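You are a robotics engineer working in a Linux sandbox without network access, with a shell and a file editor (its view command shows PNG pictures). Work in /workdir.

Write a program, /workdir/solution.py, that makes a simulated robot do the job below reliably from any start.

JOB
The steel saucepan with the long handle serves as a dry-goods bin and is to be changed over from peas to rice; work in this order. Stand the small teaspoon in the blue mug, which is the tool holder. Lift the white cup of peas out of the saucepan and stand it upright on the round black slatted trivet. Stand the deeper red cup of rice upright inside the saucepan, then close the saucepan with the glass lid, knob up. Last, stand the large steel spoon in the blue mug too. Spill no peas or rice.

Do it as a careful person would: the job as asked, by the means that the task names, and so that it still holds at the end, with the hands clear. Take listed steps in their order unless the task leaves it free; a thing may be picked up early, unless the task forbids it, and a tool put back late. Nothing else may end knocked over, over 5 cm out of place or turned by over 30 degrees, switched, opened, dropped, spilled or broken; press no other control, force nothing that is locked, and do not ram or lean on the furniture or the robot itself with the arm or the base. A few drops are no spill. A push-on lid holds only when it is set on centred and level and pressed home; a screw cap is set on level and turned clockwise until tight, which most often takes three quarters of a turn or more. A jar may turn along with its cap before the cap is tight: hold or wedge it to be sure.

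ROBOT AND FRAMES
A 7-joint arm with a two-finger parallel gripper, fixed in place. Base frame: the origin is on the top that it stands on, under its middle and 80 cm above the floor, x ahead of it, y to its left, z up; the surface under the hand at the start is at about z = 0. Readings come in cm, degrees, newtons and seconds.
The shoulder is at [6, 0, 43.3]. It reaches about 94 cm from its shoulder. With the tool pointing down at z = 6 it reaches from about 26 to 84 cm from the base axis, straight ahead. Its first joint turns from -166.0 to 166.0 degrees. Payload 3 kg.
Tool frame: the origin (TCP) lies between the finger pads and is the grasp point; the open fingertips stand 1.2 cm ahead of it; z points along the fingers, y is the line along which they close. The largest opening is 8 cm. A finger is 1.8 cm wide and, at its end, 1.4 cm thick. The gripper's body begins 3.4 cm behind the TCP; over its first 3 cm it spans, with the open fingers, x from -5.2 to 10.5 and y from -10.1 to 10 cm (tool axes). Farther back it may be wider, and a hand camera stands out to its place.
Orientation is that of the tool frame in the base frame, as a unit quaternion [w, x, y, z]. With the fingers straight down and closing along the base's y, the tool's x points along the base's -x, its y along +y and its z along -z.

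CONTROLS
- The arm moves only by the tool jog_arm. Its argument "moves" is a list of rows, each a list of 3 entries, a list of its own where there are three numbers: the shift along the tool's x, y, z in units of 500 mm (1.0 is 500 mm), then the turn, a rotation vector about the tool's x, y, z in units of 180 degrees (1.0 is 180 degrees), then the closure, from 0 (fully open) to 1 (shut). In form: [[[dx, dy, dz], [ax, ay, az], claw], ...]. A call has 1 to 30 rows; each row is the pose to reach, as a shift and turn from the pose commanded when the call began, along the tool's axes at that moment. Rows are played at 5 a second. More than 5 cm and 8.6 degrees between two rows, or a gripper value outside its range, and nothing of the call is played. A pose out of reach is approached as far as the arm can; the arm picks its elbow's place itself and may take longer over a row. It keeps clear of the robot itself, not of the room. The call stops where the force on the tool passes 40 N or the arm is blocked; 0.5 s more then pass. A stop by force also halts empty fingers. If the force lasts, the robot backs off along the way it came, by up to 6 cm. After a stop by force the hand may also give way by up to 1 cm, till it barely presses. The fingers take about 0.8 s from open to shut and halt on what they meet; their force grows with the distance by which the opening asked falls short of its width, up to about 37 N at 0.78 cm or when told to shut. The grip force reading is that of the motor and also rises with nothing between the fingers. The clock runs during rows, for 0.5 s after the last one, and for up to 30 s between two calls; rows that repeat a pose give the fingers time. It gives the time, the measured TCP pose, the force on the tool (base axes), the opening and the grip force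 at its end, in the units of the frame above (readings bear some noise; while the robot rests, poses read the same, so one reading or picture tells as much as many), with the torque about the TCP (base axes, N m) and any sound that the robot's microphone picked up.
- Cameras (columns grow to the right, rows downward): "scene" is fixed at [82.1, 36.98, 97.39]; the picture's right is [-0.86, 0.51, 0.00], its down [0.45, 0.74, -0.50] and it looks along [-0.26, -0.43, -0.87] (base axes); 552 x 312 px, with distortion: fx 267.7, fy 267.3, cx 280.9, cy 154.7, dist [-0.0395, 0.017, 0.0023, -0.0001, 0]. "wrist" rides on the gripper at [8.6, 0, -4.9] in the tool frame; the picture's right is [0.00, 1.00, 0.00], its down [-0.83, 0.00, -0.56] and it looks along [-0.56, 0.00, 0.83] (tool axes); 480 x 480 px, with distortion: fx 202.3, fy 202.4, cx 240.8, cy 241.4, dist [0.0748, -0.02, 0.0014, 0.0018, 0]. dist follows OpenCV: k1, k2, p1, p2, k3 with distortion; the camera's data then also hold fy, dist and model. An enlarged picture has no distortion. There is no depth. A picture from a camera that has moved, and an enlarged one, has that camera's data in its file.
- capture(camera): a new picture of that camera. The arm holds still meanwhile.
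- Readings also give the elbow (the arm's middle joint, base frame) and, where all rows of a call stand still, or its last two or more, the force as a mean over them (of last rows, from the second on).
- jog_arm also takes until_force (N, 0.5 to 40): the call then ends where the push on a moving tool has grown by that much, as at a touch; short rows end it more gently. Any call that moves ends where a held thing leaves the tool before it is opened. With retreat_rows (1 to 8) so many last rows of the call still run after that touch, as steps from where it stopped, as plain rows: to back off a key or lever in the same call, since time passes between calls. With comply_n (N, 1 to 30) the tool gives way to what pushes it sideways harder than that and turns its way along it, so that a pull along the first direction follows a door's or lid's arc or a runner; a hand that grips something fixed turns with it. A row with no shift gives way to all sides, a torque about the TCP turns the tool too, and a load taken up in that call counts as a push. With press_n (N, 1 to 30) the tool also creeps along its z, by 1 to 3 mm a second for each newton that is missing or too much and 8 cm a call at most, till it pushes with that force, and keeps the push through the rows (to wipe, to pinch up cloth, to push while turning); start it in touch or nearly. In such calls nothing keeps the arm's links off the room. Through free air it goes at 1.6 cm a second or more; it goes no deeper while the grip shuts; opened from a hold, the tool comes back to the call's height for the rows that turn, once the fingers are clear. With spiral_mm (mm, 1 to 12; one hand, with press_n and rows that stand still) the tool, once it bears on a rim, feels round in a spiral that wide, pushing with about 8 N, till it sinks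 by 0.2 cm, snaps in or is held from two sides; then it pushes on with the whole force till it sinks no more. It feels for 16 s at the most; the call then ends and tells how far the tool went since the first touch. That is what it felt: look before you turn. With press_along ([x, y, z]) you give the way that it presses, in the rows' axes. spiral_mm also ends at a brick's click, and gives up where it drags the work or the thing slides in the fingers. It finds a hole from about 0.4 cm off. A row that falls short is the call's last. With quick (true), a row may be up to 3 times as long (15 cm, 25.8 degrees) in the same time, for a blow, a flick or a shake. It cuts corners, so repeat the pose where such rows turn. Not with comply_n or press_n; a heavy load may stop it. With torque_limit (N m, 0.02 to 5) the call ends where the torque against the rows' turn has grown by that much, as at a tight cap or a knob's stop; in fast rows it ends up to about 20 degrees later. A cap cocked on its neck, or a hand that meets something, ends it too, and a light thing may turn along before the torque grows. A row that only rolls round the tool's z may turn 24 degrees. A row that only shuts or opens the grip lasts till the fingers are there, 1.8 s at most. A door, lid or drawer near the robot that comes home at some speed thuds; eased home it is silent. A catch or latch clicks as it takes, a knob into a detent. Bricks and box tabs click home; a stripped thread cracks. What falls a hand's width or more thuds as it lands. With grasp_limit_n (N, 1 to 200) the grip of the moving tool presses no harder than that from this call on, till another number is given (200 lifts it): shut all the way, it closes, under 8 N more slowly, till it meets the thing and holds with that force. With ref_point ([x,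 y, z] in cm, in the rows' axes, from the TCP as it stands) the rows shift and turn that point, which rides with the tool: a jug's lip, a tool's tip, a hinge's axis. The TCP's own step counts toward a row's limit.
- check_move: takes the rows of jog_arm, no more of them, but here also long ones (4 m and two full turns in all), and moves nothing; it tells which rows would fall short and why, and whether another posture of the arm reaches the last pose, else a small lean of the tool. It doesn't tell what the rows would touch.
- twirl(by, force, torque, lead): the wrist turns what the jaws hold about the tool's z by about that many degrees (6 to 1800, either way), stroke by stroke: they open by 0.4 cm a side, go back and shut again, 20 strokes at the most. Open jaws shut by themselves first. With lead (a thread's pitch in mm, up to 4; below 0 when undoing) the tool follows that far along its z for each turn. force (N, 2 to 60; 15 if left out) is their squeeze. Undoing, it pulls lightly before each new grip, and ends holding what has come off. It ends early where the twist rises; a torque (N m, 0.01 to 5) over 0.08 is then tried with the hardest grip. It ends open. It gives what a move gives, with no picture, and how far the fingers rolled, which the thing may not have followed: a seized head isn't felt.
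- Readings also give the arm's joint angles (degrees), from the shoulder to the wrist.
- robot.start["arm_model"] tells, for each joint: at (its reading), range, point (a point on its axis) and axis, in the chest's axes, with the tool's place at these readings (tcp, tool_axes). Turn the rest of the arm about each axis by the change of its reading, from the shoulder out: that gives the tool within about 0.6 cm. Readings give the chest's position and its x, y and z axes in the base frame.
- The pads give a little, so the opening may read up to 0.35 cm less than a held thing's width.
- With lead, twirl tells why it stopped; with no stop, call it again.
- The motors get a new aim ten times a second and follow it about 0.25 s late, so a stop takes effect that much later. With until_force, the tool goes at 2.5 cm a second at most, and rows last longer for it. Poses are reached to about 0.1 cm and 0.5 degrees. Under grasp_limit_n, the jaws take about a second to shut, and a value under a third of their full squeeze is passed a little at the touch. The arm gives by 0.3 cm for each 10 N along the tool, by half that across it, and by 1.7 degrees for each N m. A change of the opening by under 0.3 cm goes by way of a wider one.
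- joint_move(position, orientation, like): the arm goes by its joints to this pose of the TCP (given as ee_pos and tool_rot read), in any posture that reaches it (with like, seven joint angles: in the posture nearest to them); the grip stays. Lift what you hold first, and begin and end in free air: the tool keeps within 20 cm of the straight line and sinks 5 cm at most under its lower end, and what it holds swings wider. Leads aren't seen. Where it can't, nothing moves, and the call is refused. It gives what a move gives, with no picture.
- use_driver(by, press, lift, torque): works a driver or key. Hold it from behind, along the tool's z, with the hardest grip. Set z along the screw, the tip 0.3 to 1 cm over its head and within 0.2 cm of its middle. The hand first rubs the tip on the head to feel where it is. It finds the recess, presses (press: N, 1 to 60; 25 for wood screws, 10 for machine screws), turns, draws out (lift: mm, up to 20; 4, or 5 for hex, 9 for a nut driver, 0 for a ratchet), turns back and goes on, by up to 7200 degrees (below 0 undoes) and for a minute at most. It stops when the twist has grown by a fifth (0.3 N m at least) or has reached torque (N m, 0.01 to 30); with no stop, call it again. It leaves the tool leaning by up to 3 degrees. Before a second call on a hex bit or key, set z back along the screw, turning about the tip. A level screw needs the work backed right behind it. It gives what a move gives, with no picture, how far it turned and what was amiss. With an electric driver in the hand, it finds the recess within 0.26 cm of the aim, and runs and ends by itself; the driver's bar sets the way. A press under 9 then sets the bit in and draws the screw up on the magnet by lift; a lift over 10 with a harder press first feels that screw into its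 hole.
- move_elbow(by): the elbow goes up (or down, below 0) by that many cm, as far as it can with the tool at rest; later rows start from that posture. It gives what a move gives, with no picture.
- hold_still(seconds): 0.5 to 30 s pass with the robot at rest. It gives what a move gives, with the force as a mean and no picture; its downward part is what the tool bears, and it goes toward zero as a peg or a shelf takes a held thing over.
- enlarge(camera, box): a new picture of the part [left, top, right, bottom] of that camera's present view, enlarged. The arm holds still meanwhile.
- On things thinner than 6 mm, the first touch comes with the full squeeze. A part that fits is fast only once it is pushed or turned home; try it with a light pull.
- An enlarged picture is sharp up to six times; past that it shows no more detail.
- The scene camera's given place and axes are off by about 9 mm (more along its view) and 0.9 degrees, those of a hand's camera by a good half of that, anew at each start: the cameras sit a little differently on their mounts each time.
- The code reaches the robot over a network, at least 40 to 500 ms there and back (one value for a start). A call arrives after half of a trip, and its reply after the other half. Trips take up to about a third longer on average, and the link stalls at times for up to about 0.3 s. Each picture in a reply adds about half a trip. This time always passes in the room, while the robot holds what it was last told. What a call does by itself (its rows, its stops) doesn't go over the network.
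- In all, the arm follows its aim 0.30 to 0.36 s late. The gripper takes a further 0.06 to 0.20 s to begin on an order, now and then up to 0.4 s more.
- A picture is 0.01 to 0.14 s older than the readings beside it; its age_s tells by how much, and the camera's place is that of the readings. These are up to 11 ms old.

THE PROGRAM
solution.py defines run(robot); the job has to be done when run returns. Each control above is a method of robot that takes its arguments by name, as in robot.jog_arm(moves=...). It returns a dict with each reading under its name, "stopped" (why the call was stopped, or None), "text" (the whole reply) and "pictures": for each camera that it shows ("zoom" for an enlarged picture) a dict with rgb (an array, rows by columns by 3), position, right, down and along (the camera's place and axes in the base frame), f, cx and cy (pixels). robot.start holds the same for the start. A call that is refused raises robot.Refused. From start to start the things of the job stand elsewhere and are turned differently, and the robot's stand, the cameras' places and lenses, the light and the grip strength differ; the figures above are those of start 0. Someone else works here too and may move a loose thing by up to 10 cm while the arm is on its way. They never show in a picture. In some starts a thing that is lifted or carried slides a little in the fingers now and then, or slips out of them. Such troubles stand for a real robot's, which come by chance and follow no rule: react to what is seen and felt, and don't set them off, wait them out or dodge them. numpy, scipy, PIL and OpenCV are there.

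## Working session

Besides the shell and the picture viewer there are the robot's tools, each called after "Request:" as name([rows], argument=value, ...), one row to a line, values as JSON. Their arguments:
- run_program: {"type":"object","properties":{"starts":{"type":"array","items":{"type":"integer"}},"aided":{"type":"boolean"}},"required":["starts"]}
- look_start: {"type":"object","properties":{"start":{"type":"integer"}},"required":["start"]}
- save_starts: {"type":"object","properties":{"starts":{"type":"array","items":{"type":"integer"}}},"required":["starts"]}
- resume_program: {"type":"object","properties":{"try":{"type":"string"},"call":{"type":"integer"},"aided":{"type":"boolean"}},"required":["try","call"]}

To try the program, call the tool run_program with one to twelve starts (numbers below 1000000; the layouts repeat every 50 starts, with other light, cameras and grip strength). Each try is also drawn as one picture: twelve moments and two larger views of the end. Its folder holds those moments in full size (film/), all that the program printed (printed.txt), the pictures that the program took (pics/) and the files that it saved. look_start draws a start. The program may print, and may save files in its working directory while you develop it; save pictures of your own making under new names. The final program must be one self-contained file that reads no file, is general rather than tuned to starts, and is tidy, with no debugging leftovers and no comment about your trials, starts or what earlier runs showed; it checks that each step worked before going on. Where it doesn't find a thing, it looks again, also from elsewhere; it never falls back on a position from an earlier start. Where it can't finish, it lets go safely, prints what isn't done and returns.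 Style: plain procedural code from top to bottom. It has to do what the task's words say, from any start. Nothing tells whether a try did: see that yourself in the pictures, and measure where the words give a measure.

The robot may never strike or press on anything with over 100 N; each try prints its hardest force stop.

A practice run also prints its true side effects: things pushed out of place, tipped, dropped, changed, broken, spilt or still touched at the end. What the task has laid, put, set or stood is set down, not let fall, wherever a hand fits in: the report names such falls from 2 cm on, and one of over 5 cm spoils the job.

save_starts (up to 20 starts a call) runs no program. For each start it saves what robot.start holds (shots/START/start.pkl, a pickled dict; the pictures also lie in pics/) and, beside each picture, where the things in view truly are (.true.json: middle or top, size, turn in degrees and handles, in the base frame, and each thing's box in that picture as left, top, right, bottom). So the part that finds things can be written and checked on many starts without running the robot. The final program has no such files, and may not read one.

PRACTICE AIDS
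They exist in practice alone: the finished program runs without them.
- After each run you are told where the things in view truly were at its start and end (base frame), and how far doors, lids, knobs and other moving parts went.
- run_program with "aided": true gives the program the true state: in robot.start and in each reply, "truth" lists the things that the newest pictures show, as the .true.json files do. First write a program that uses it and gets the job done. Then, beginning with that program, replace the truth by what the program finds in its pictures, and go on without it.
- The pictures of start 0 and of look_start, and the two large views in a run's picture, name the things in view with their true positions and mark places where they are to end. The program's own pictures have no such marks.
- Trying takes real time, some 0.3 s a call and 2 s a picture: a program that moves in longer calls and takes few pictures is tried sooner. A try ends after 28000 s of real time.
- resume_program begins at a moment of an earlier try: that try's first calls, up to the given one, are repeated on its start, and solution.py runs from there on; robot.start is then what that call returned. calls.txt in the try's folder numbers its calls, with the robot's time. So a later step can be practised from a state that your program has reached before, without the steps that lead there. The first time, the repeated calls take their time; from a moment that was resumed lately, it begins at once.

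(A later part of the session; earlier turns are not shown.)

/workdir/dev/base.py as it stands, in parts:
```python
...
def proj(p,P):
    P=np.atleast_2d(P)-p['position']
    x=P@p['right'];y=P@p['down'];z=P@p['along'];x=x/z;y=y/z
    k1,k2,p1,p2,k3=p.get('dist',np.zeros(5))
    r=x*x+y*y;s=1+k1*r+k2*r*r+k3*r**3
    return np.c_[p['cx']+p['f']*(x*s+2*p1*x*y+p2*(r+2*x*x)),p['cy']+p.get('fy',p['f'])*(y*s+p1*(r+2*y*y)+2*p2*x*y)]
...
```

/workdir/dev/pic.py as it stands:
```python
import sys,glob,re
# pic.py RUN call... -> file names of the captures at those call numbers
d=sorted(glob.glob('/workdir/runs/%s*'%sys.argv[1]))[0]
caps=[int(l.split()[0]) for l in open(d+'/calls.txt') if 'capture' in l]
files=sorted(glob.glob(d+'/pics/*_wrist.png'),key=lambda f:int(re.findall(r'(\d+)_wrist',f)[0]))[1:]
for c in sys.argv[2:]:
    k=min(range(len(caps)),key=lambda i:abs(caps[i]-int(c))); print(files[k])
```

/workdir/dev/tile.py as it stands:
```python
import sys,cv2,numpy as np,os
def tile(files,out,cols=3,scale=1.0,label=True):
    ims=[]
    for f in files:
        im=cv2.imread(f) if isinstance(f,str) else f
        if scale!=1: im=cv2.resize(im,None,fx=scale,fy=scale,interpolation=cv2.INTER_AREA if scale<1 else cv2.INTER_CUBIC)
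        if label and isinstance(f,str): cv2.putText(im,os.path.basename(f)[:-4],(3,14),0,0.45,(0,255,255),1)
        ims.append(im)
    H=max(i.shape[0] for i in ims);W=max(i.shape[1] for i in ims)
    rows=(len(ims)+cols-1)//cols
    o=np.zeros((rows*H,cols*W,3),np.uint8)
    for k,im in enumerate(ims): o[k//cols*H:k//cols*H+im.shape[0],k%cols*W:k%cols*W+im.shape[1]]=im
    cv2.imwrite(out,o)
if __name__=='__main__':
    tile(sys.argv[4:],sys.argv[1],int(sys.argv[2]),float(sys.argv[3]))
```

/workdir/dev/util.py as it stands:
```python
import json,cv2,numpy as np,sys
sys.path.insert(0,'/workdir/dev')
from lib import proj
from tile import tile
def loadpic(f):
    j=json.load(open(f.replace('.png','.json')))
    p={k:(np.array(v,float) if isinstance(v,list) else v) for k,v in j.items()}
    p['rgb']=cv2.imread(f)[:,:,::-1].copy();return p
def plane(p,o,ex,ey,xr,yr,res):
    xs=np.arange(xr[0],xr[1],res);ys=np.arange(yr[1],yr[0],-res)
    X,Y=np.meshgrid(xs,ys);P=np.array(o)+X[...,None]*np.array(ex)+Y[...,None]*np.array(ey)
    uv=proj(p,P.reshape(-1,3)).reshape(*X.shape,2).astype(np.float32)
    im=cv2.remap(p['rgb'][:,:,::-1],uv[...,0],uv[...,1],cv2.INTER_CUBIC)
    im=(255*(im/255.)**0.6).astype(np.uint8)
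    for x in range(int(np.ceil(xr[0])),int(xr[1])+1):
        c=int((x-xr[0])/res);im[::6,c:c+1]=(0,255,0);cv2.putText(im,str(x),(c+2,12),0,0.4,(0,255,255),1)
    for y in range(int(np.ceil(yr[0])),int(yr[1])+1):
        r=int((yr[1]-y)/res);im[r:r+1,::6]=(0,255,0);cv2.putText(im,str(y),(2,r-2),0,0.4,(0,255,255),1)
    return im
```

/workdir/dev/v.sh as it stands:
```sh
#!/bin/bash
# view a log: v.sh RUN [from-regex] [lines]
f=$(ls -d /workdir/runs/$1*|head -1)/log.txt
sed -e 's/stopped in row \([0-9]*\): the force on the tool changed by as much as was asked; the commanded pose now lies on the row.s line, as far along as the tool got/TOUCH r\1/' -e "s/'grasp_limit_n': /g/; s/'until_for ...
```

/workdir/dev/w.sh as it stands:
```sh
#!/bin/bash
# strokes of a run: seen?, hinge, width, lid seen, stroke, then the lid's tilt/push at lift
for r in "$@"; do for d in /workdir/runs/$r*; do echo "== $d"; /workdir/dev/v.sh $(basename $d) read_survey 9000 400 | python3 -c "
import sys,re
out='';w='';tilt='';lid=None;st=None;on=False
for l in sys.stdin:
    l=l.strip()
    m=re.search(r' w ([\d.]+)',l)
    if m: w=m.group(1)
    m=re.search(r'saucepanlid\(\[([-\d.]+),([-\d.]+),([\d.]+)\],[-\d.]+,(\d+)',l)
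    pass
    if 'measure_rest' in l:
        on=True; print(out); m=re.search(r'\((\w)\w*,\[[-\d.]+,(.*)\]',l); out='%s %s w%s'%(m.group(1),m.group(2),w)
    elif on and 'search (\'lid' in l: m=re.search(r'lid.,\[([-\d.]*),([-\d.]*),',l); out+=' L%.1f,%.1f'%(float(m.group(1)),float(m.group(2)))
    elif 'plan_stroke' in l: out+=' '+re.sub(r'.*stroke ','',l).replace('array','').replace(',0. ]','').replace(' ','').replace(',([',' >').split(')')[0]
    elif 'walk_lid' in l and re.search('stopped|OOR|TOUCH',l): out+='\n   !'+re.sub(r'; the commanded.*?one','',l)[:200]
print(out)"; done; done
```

```bash
cd /workdir; dev/v.sh 050_start12 plan_cup_pinch 26 250; dev/v.sh 050_start12 read_survey 3000 260 | grep -E 'its limit|passed'
```

```text
 * plan_cup_pinch [[57.5,37.2,7.4,224.8,0.0,8.0]] 1.0s
68 travel<line_up [57.44,37.34,17.16] F [-0.3,0.4,0.2] w 7.98 
69 move_elbow
 * search ('pea cup',[60.81,33.81,0.5,0.0],0.79) 0.1s
 * plan_cup_pinch [[57.6,37.0,7.4,224.8,0.0,8.0]] 0.4s
72 travel<line_up [57.66,36.95,17.49] F [-0.4,0.5,-0.1] w 7.98 
73 take<move_cup {g200} [57.66,37.0,17.48] F [-1.2,0.0,0.2] w 2.24 
74 lower<take {u5} [57.74,37.06,7.44] F [0.1,-1.2,2.7] w 2.23 
 * search ('pea cup',[60.81,33.76,0.5,0.0],0.51) 0.0s
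76 grip<take {g200} [57.7,37.06,7.34] F [-0.5,0.6,0.6] w 0.26 
77 take<move_cup [57.72,37.03,9.45] F [-0.9,-1.0,-2.3] w 0.26 cupofpeas([60.8,33.9,6.3],-135.0,0)
 * plan_set_down [[13.6,27.1,8.7,209.8,0.0,8.0]] 0.5s
79 travel<line_up [13.64,27.58,14.25] F [5.7,14.8,15.4] w 0.46 cupofpeas([16.2,23.6,11.9],-148.0,7)
80 move_elbow
 * search ('trivet',[15.67,22.82,0.0,0.0],0.55) 0.1s
 * plan_set_down [[13.5,26.8,8.7,209.8,0.0,8.0]] 0.4s
83 travel<line_up [13.55,27.33,13.96] F [7.3,25.2,21.0] w 0.57 cupofpeas([16.2,23.5,11.6],-145.0,7)
84 lower<set_down {u5} [13.67,27.56,14.02] F [8.7,4.3,8.1] w 0.54 TOUCH r1 cupofpeas([16.5,23.8,11.7],-143.0,6)
85 back_off [13.61,27.18,19.59] F [-0.9,0.6,-1.7] w 0.27 cupofpeas([16.0,23.5,16.7],-150.0,2)
 * plan_set_down [[13.5,26.8,8.7,209.8,0.0,8.0]] 0.3s
87 travel<line_up [13.7,27.41,14.13] F [4.1,14.5,17.2] w 0.42 cupofpeas([16.3,23.5,11.9],-148.0,7)
88 move_elbow
 * search ('trivet',[15.67,22.82,0.0,0.0],0.55) 0.1s
 * plan_set_down [[13.5,26.8,8.7,209.8,0.0,8.0]] 0.5s
91 travel<line_up [13.64,27.23,14.05] F [6.2,25.9,25.1] w 0.5 
92 lower<set_down {u5} [13.85,27.54,13.97] F [8.3,4.8,9.3] w 0.47 stopped in row 1: the force on the tool passed its limit at 42 N (the readings are from after the stop); the commanded pose is now the measured one cupofpeas([16.5,23.7,11.8],-147.0,8)
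92 lower<set_down {u5} [13.85,27.54,13.97] F [8.3,4.8,9.3] w 0.47 stopped in row 1: the force on the tool passed its limit at 42 N (the readings are from after the stop); the commanded pose is now the measured one cupofpeas([16.5,23.7,11.8],-147.0,8)
172 lower<set_down {u5} [13.71,27.11,13.19] F [1.1,4.0,13.5] w 0.57 stopped in row 2: the force on the tool passed its limit at 48 N (the readings are from after the stop); the commanded pose is now the measured one cupofpeas([15.8,23.5,13.0],-152.0,16)
```

```bash
cd /workdir; dev/v.sh 050_start4 read_survey 3000 230 > /tmp/l.txt;  grep -B4 -A1 -E '^[0-9]+ back_off \[' /tmp/l.txt | grep -v -E 'check \[' | sed -E 's/ F \[[^]]*\]//; s/; the commanded pose is now the measured one//' | cut -c1-170; dev/w.sh 050_start4
```

```text
49 pinch_lightly<take_spoon [67.75,11.87,1.24] w 1.18 
50 pinch_lightly<take_spoon [67.75,11.87,1.24] w 0.54 
51 pinch_lightly<take_spoon [67.75,11.87,1.24] w 1.06 
52 release<pinch_lightly {g200} [67.75,11.87,1.25] w 1.77 
53 back_off [67.7,11.86,7.28] w 1.77 
54 back_off {g200} [67.61,11.82,13.64] w 7.95 
--
 * measure_hinge (False,[64.0,3.2,0.0]) 0.0s
77 take_spoon<stand_spoon [66.27,2.82,12.37] w 0.76 teaspoon([67.9,1.2,7.6],-43.0,55)
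 * plan_into_mug [[81.9,-20.2,23.2,165.1,-38.7,0.0],[81.9,-20.2,12.2,165.1,-38.7,0.0]] 0.5s
79 travel<line_up [69.55,-1.9,23.3] w 0.17 stopped in row 12: the held thing left the tool ['heard: thud'] teaspoon([59.1,-2.0,0.8],81.0,176) spoon([58.1,5.0,0.9],73.0,1
80 back_off [69.56,-1.81,29.27] w 0.17 
81 back_off {g200} [69.56,-1.81,29.25] w 7.97 
--
 * plan_pinch None 0.0s
88 travel<look_around_for [58.74,-14.56,29.74] w 7.97 
89 move_elbow
 * search ('teaspoon',[59.02,-2.23,0.0,80.75],0.42) 2.7s
91 back_off [58.62,-14.53,35.6] w 7.97 
92 back_off {g200} [58.63,-14.53,35.59] w 7.97 
--
241 grip<walk_lid {g200} [78.27,7.8,7.18] w 3.86 
 * measure_resting_spoon (True,[-67.15,15.9,-1.31]) 0.0s
 * search ('lid',[106.28,2.8,0.0,0.0],0.66) 0.1s
 * plan_stroke None 9.8s
243 back_off [78.27,7.84,13.21] w 3.86 spoon([84.1,6.8,10.5],170.0,24)
 * plan_lid_drag None 0.0s
--
339 grip<take {g200} [87.29,0.68,5.1] w 4.0 saucepanlid([87.3,0.7,2.9],68.0,0)
340 take<close_saucepan [87.27,0.52,7.01] w 4.0 saucepanlid([87.3,0.5,4.8],68.0,0)
 * plan_set_down [[67.0,-19.1,14.1,180.4,-12.0,0.0]] 0.4s
342 travel<line_up [79.9,-6.99,22.11] w 0.0 f28.1 stopped in row 9: the held thing left the tool saucepanlid([87.0,2.2,2.9],65.0,0)
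343 back_off [80.04,-6.77,28.11] w 0.0 f28.4 
344 back_off {g200} [80.05,-6.76,28.08] w 7.93 
--
 * plan_pinch None 0.0s
411 travel<look_around_for [83.55,-2.74,21.88] w 7.97 
412 move_elbow
 * search ('large spoon',[79.8,0.6,0.0,179.43],0.53) 2.7s
414 back_off [83.44,-2.76,27.94] w 7.97 
415 back_off {g200} [83.43,-2.75,27.92] w 7.97 
== /workdir/runs/050_start4

T 15.9,-1.31 w3.86 L106.3,2.8 None9.8s L106.3,2.8
T 16.01,-0.81 w3.85 L106.3,2.8 (-55,28,-20 >104.1,-0.6,0.]
T 16.01,-0.81 w3.89 L104.2,-0.2 (-70,28,-20 >101.2,-2.9,0.]
T 15.99,-0.5 w3.89 L101.5,-2.9 (-80,18,-25 >99.2,-4.1,0.]
T 15.96,-0.5 w3.85 L99.4,-3.9 (15,-28,-20 >100.,0.1,0.]
T 15.98,-0.57 w3.84 L99.9,-0.1 (-80,28,-30 >96.4,-2.2,0.]
T 16.03,-0.19 w3.86 L96.9,-2.2 L96.9,-2.2 L96.8,-2.2 L87.3,0.5 L87.3,0.5 L87.3,0.5 L86.9,2.1 L86.9,2.1 L87.0,2.1 L66.8,-19.4
```

```bash
cd /workdir; ls runs/050_start12/film; python3 dev/pic.py 050_start12 81 89; sed -n '79p' runs/050_start12/calls.txt; python3 - <<'E'
import pickle
s=pickle.load(open('/workdir/shots/12/start.pkl','rb'))
print(s['arm_model']); print(s['text'][:900])
E
```

```text
00_0s.png
01_21s.png
02_51s.png
03_71s.png
04_88s.png
05_110s.png
06_136s.png
07_164s.png
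08_194s.png
09_230s.png
10_270s.png
11_314s.png
/workdir/runs/050_start12/pics/102_wrist.png
/workdir/runs/050_start12/pics/111_wrist.png
79 164.2 s jog_arm
{'at': [0.61, -9.25, 2.72, 145.99, 0.64, 43.25, 2.82], 'range': [[-164.0, 164.0], [-99.0, 99.0], [-164.0, 164.0], [6.0, 174.0], [-164.0, 164.0], [-33.0, 179.0], [-209.0, 119.0]], 'point': [[6.0, 0.0, 0.0], [6.0, 0.0, 0.0], [0.92, -0.05, 31.19], [9.05, 0.42, 32.52], [41.32, 2.11, 10.2], [41.32, 2.11, 10.2], [50.11, 2.55, -0.5]], 'axis': [[0.0, 0.0, 1.0], [-0.0106, 0.9999, 0.0], [-0.1608, -0.0017, 0.987], [-0.0575, 0.9983, -0.0076], [0.6844, 0.0338, -0.7284], [-0.0493, 0.9988, 0.0], [0.0, 0.0, -1.0]], 'slides': [False, False, False, False, False, False, False], 'tcp': [50.11, 2.55, -10.5], 'tool_axes': [[-1.0, -0.0002, 0.0], [-0.0002, 1.0, 0.0], [0.0, 0.0, -1.0]]}
time_s: 0.0
ee_pos: [50.1, 2.55, 32.8]
tool_rot: [0.0, 0.0, 1.0, 0.0]
contact_force: [0.9, -1.0, 1.0]
ft_torque: [0.05, 0.0, 0.03]
grip_width: 8.02
finger_force: 0.1
joint angles: [0.6, -9.3, 2.7, 146.0, 0.6, 43.3, 2.8]
elbow: [8.76, 0.49, 75.8]
chest position: [-0.02, 0.01, 43.3]
chest axes: [[1.0, 0.0002, 0.0], [-0.0002, 1.0, 0.0], [0.0, 0.0, 1.0]]
```

View /workdir/runs/050_start12/film.png

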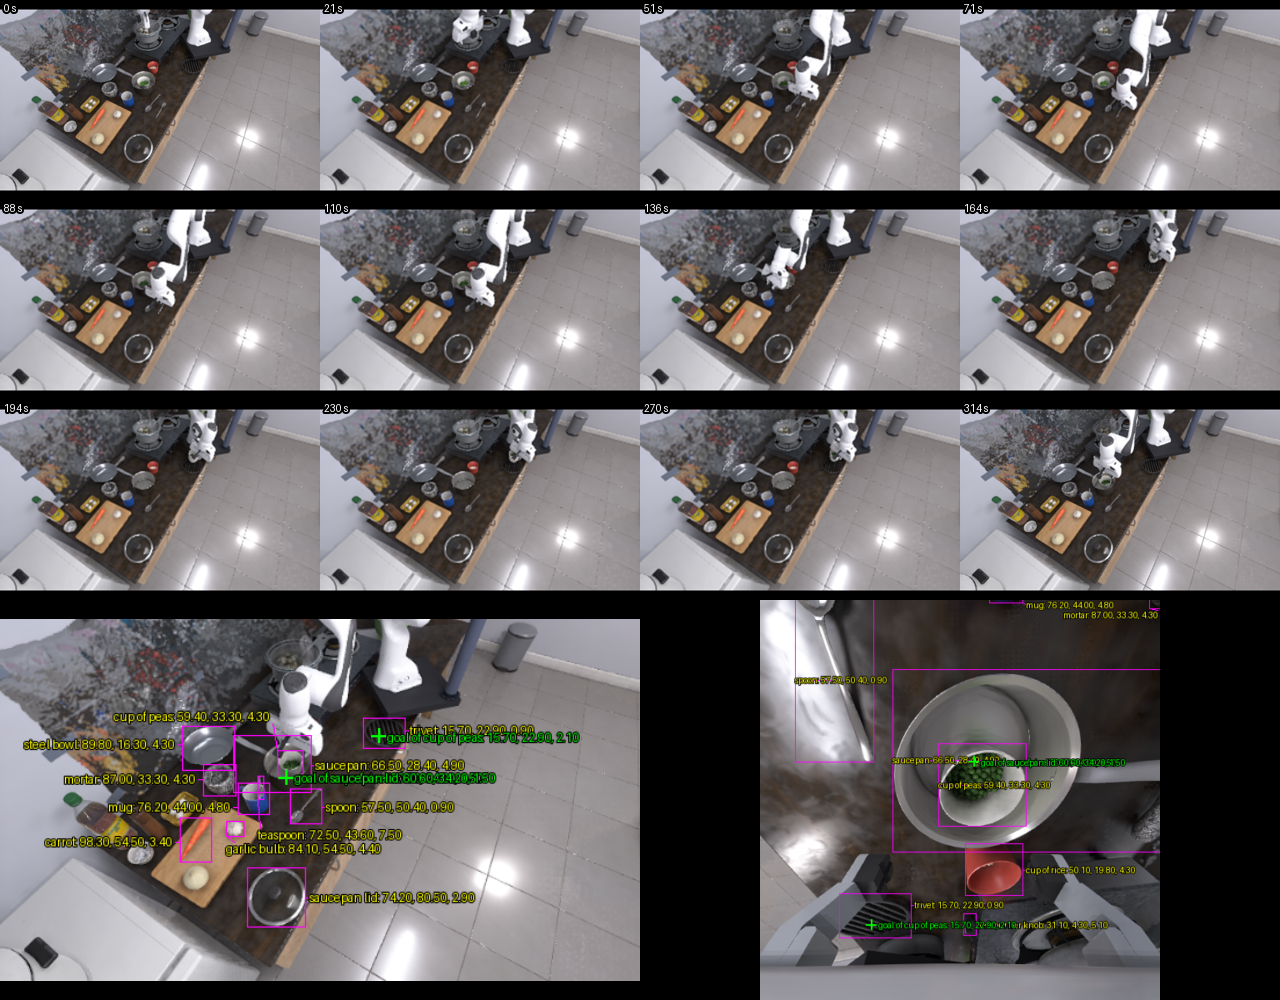

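```bash
cd /workdir; ls runs/050_start12/pics | head -30 | tr '\n' ' '; python3 - <<'E'
import cv2,sys
sys.path.insert(0,'/workdir/dev')
from tile import tile
d='/workdir/runs/050_start12/'
a=cv2.imread(d+'film/00_0s.png'); print(a.shape)
h,w=a.shape[:2]
c=lambda im: cv2.resize((255*(im[0:int(.45*h),int(.5*w):int(.8*w)]/255.)**.6).astype('uint8'),(480,480),interpolation=cv2.INTER_CUBIC)
g=lambda f:(255*(cv2.imread(f)/255.)**.6).astype('uint8')
tile([c(a),c(cv2.imread(d+'film/07_164s.png')),g(d+'pics/102_wrist.png'),g(d+'pics/016_wrist.png') if cv2.imread(d+'pics/016_wrist.png') is not None else c(a)],'/workdir/dev/a.png',4)
E
```

```text
000_scene.json 000_scene.png 000_wrist.json 000_wrist.png 004_wrist.json 004_wrist.png 006_wrist.json 006_wrist.png 009_wrist.json 009_wrist.png 011_wrist.json 011_wrist.png 014_wrist.json 014_wrist.png 016_wrist.json 016_wrist.png 019_wrist.json 019_wrist.png 025_wrist.json 025_wrist.png 033_wrist.json 033_wrist.png 041_wrist.json 041_wrist.png 047_wrist.json 047_wrist.png 053_wrist.json 053_wrist.png 064_wrist.json 064_wrist.png (400, 640, 3)
```

View /workdir/dev/a.png

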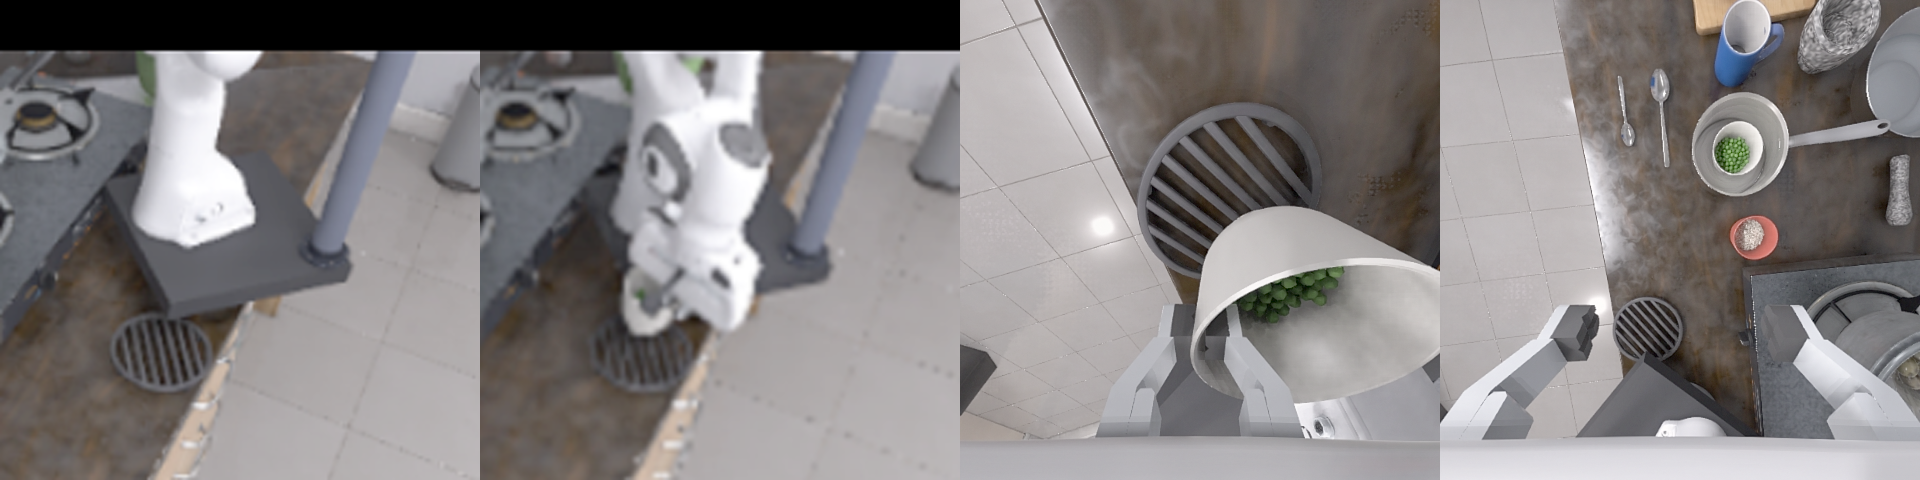

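```bash
cd /workdir; python3 - <<'E'
import cv2,sys,numpy as np
sys.path.insert(0,'/workdir/dev')
from util import *
ims=[]
import glob
for f in ['runs/050_start12/pics/016_wrist.png','runs/050_start12/pics/000_scene.png']+[sorted(glob.glob('runs/050_start6/pics/*_wrist.png'))[6],'runs/050_start6/pics/000_scene.png']:
    p=loadpic(f)
    xs=np.arange(-25,35,.125);ys=np.arange(35,-25,-.125)
    X,Y=np.meshgrid(xs,ys);P=np.stack([X,Y,0*X+10],-1)
    uv=proj(p,P.reshape(-1,3)).reshape(*X.shape,2).astype(np.float32)
    im=cv2.remap(p['rgb'][:,:,::-1],uv[...,0],uv[...,1],cv2.INTER_CUBIC); im=(255*(im/255.)**.5).astype('uint8')
    for v in range(-20,35,10):
        c=int((v+25)*8); im[::5,c]=(0,255,0); cv2.putText(im,str(v),(c,12),0,.4,(0,255,255)); r=int((35-v)*8); im[r,::5]=(0,255,0); cv2.putText(im,str(v),(2,r),0,.4,(0,255,255))
    ims.append(im)
tile(ims,'dev/a.png',4)
E
```

```text
(no output)
```

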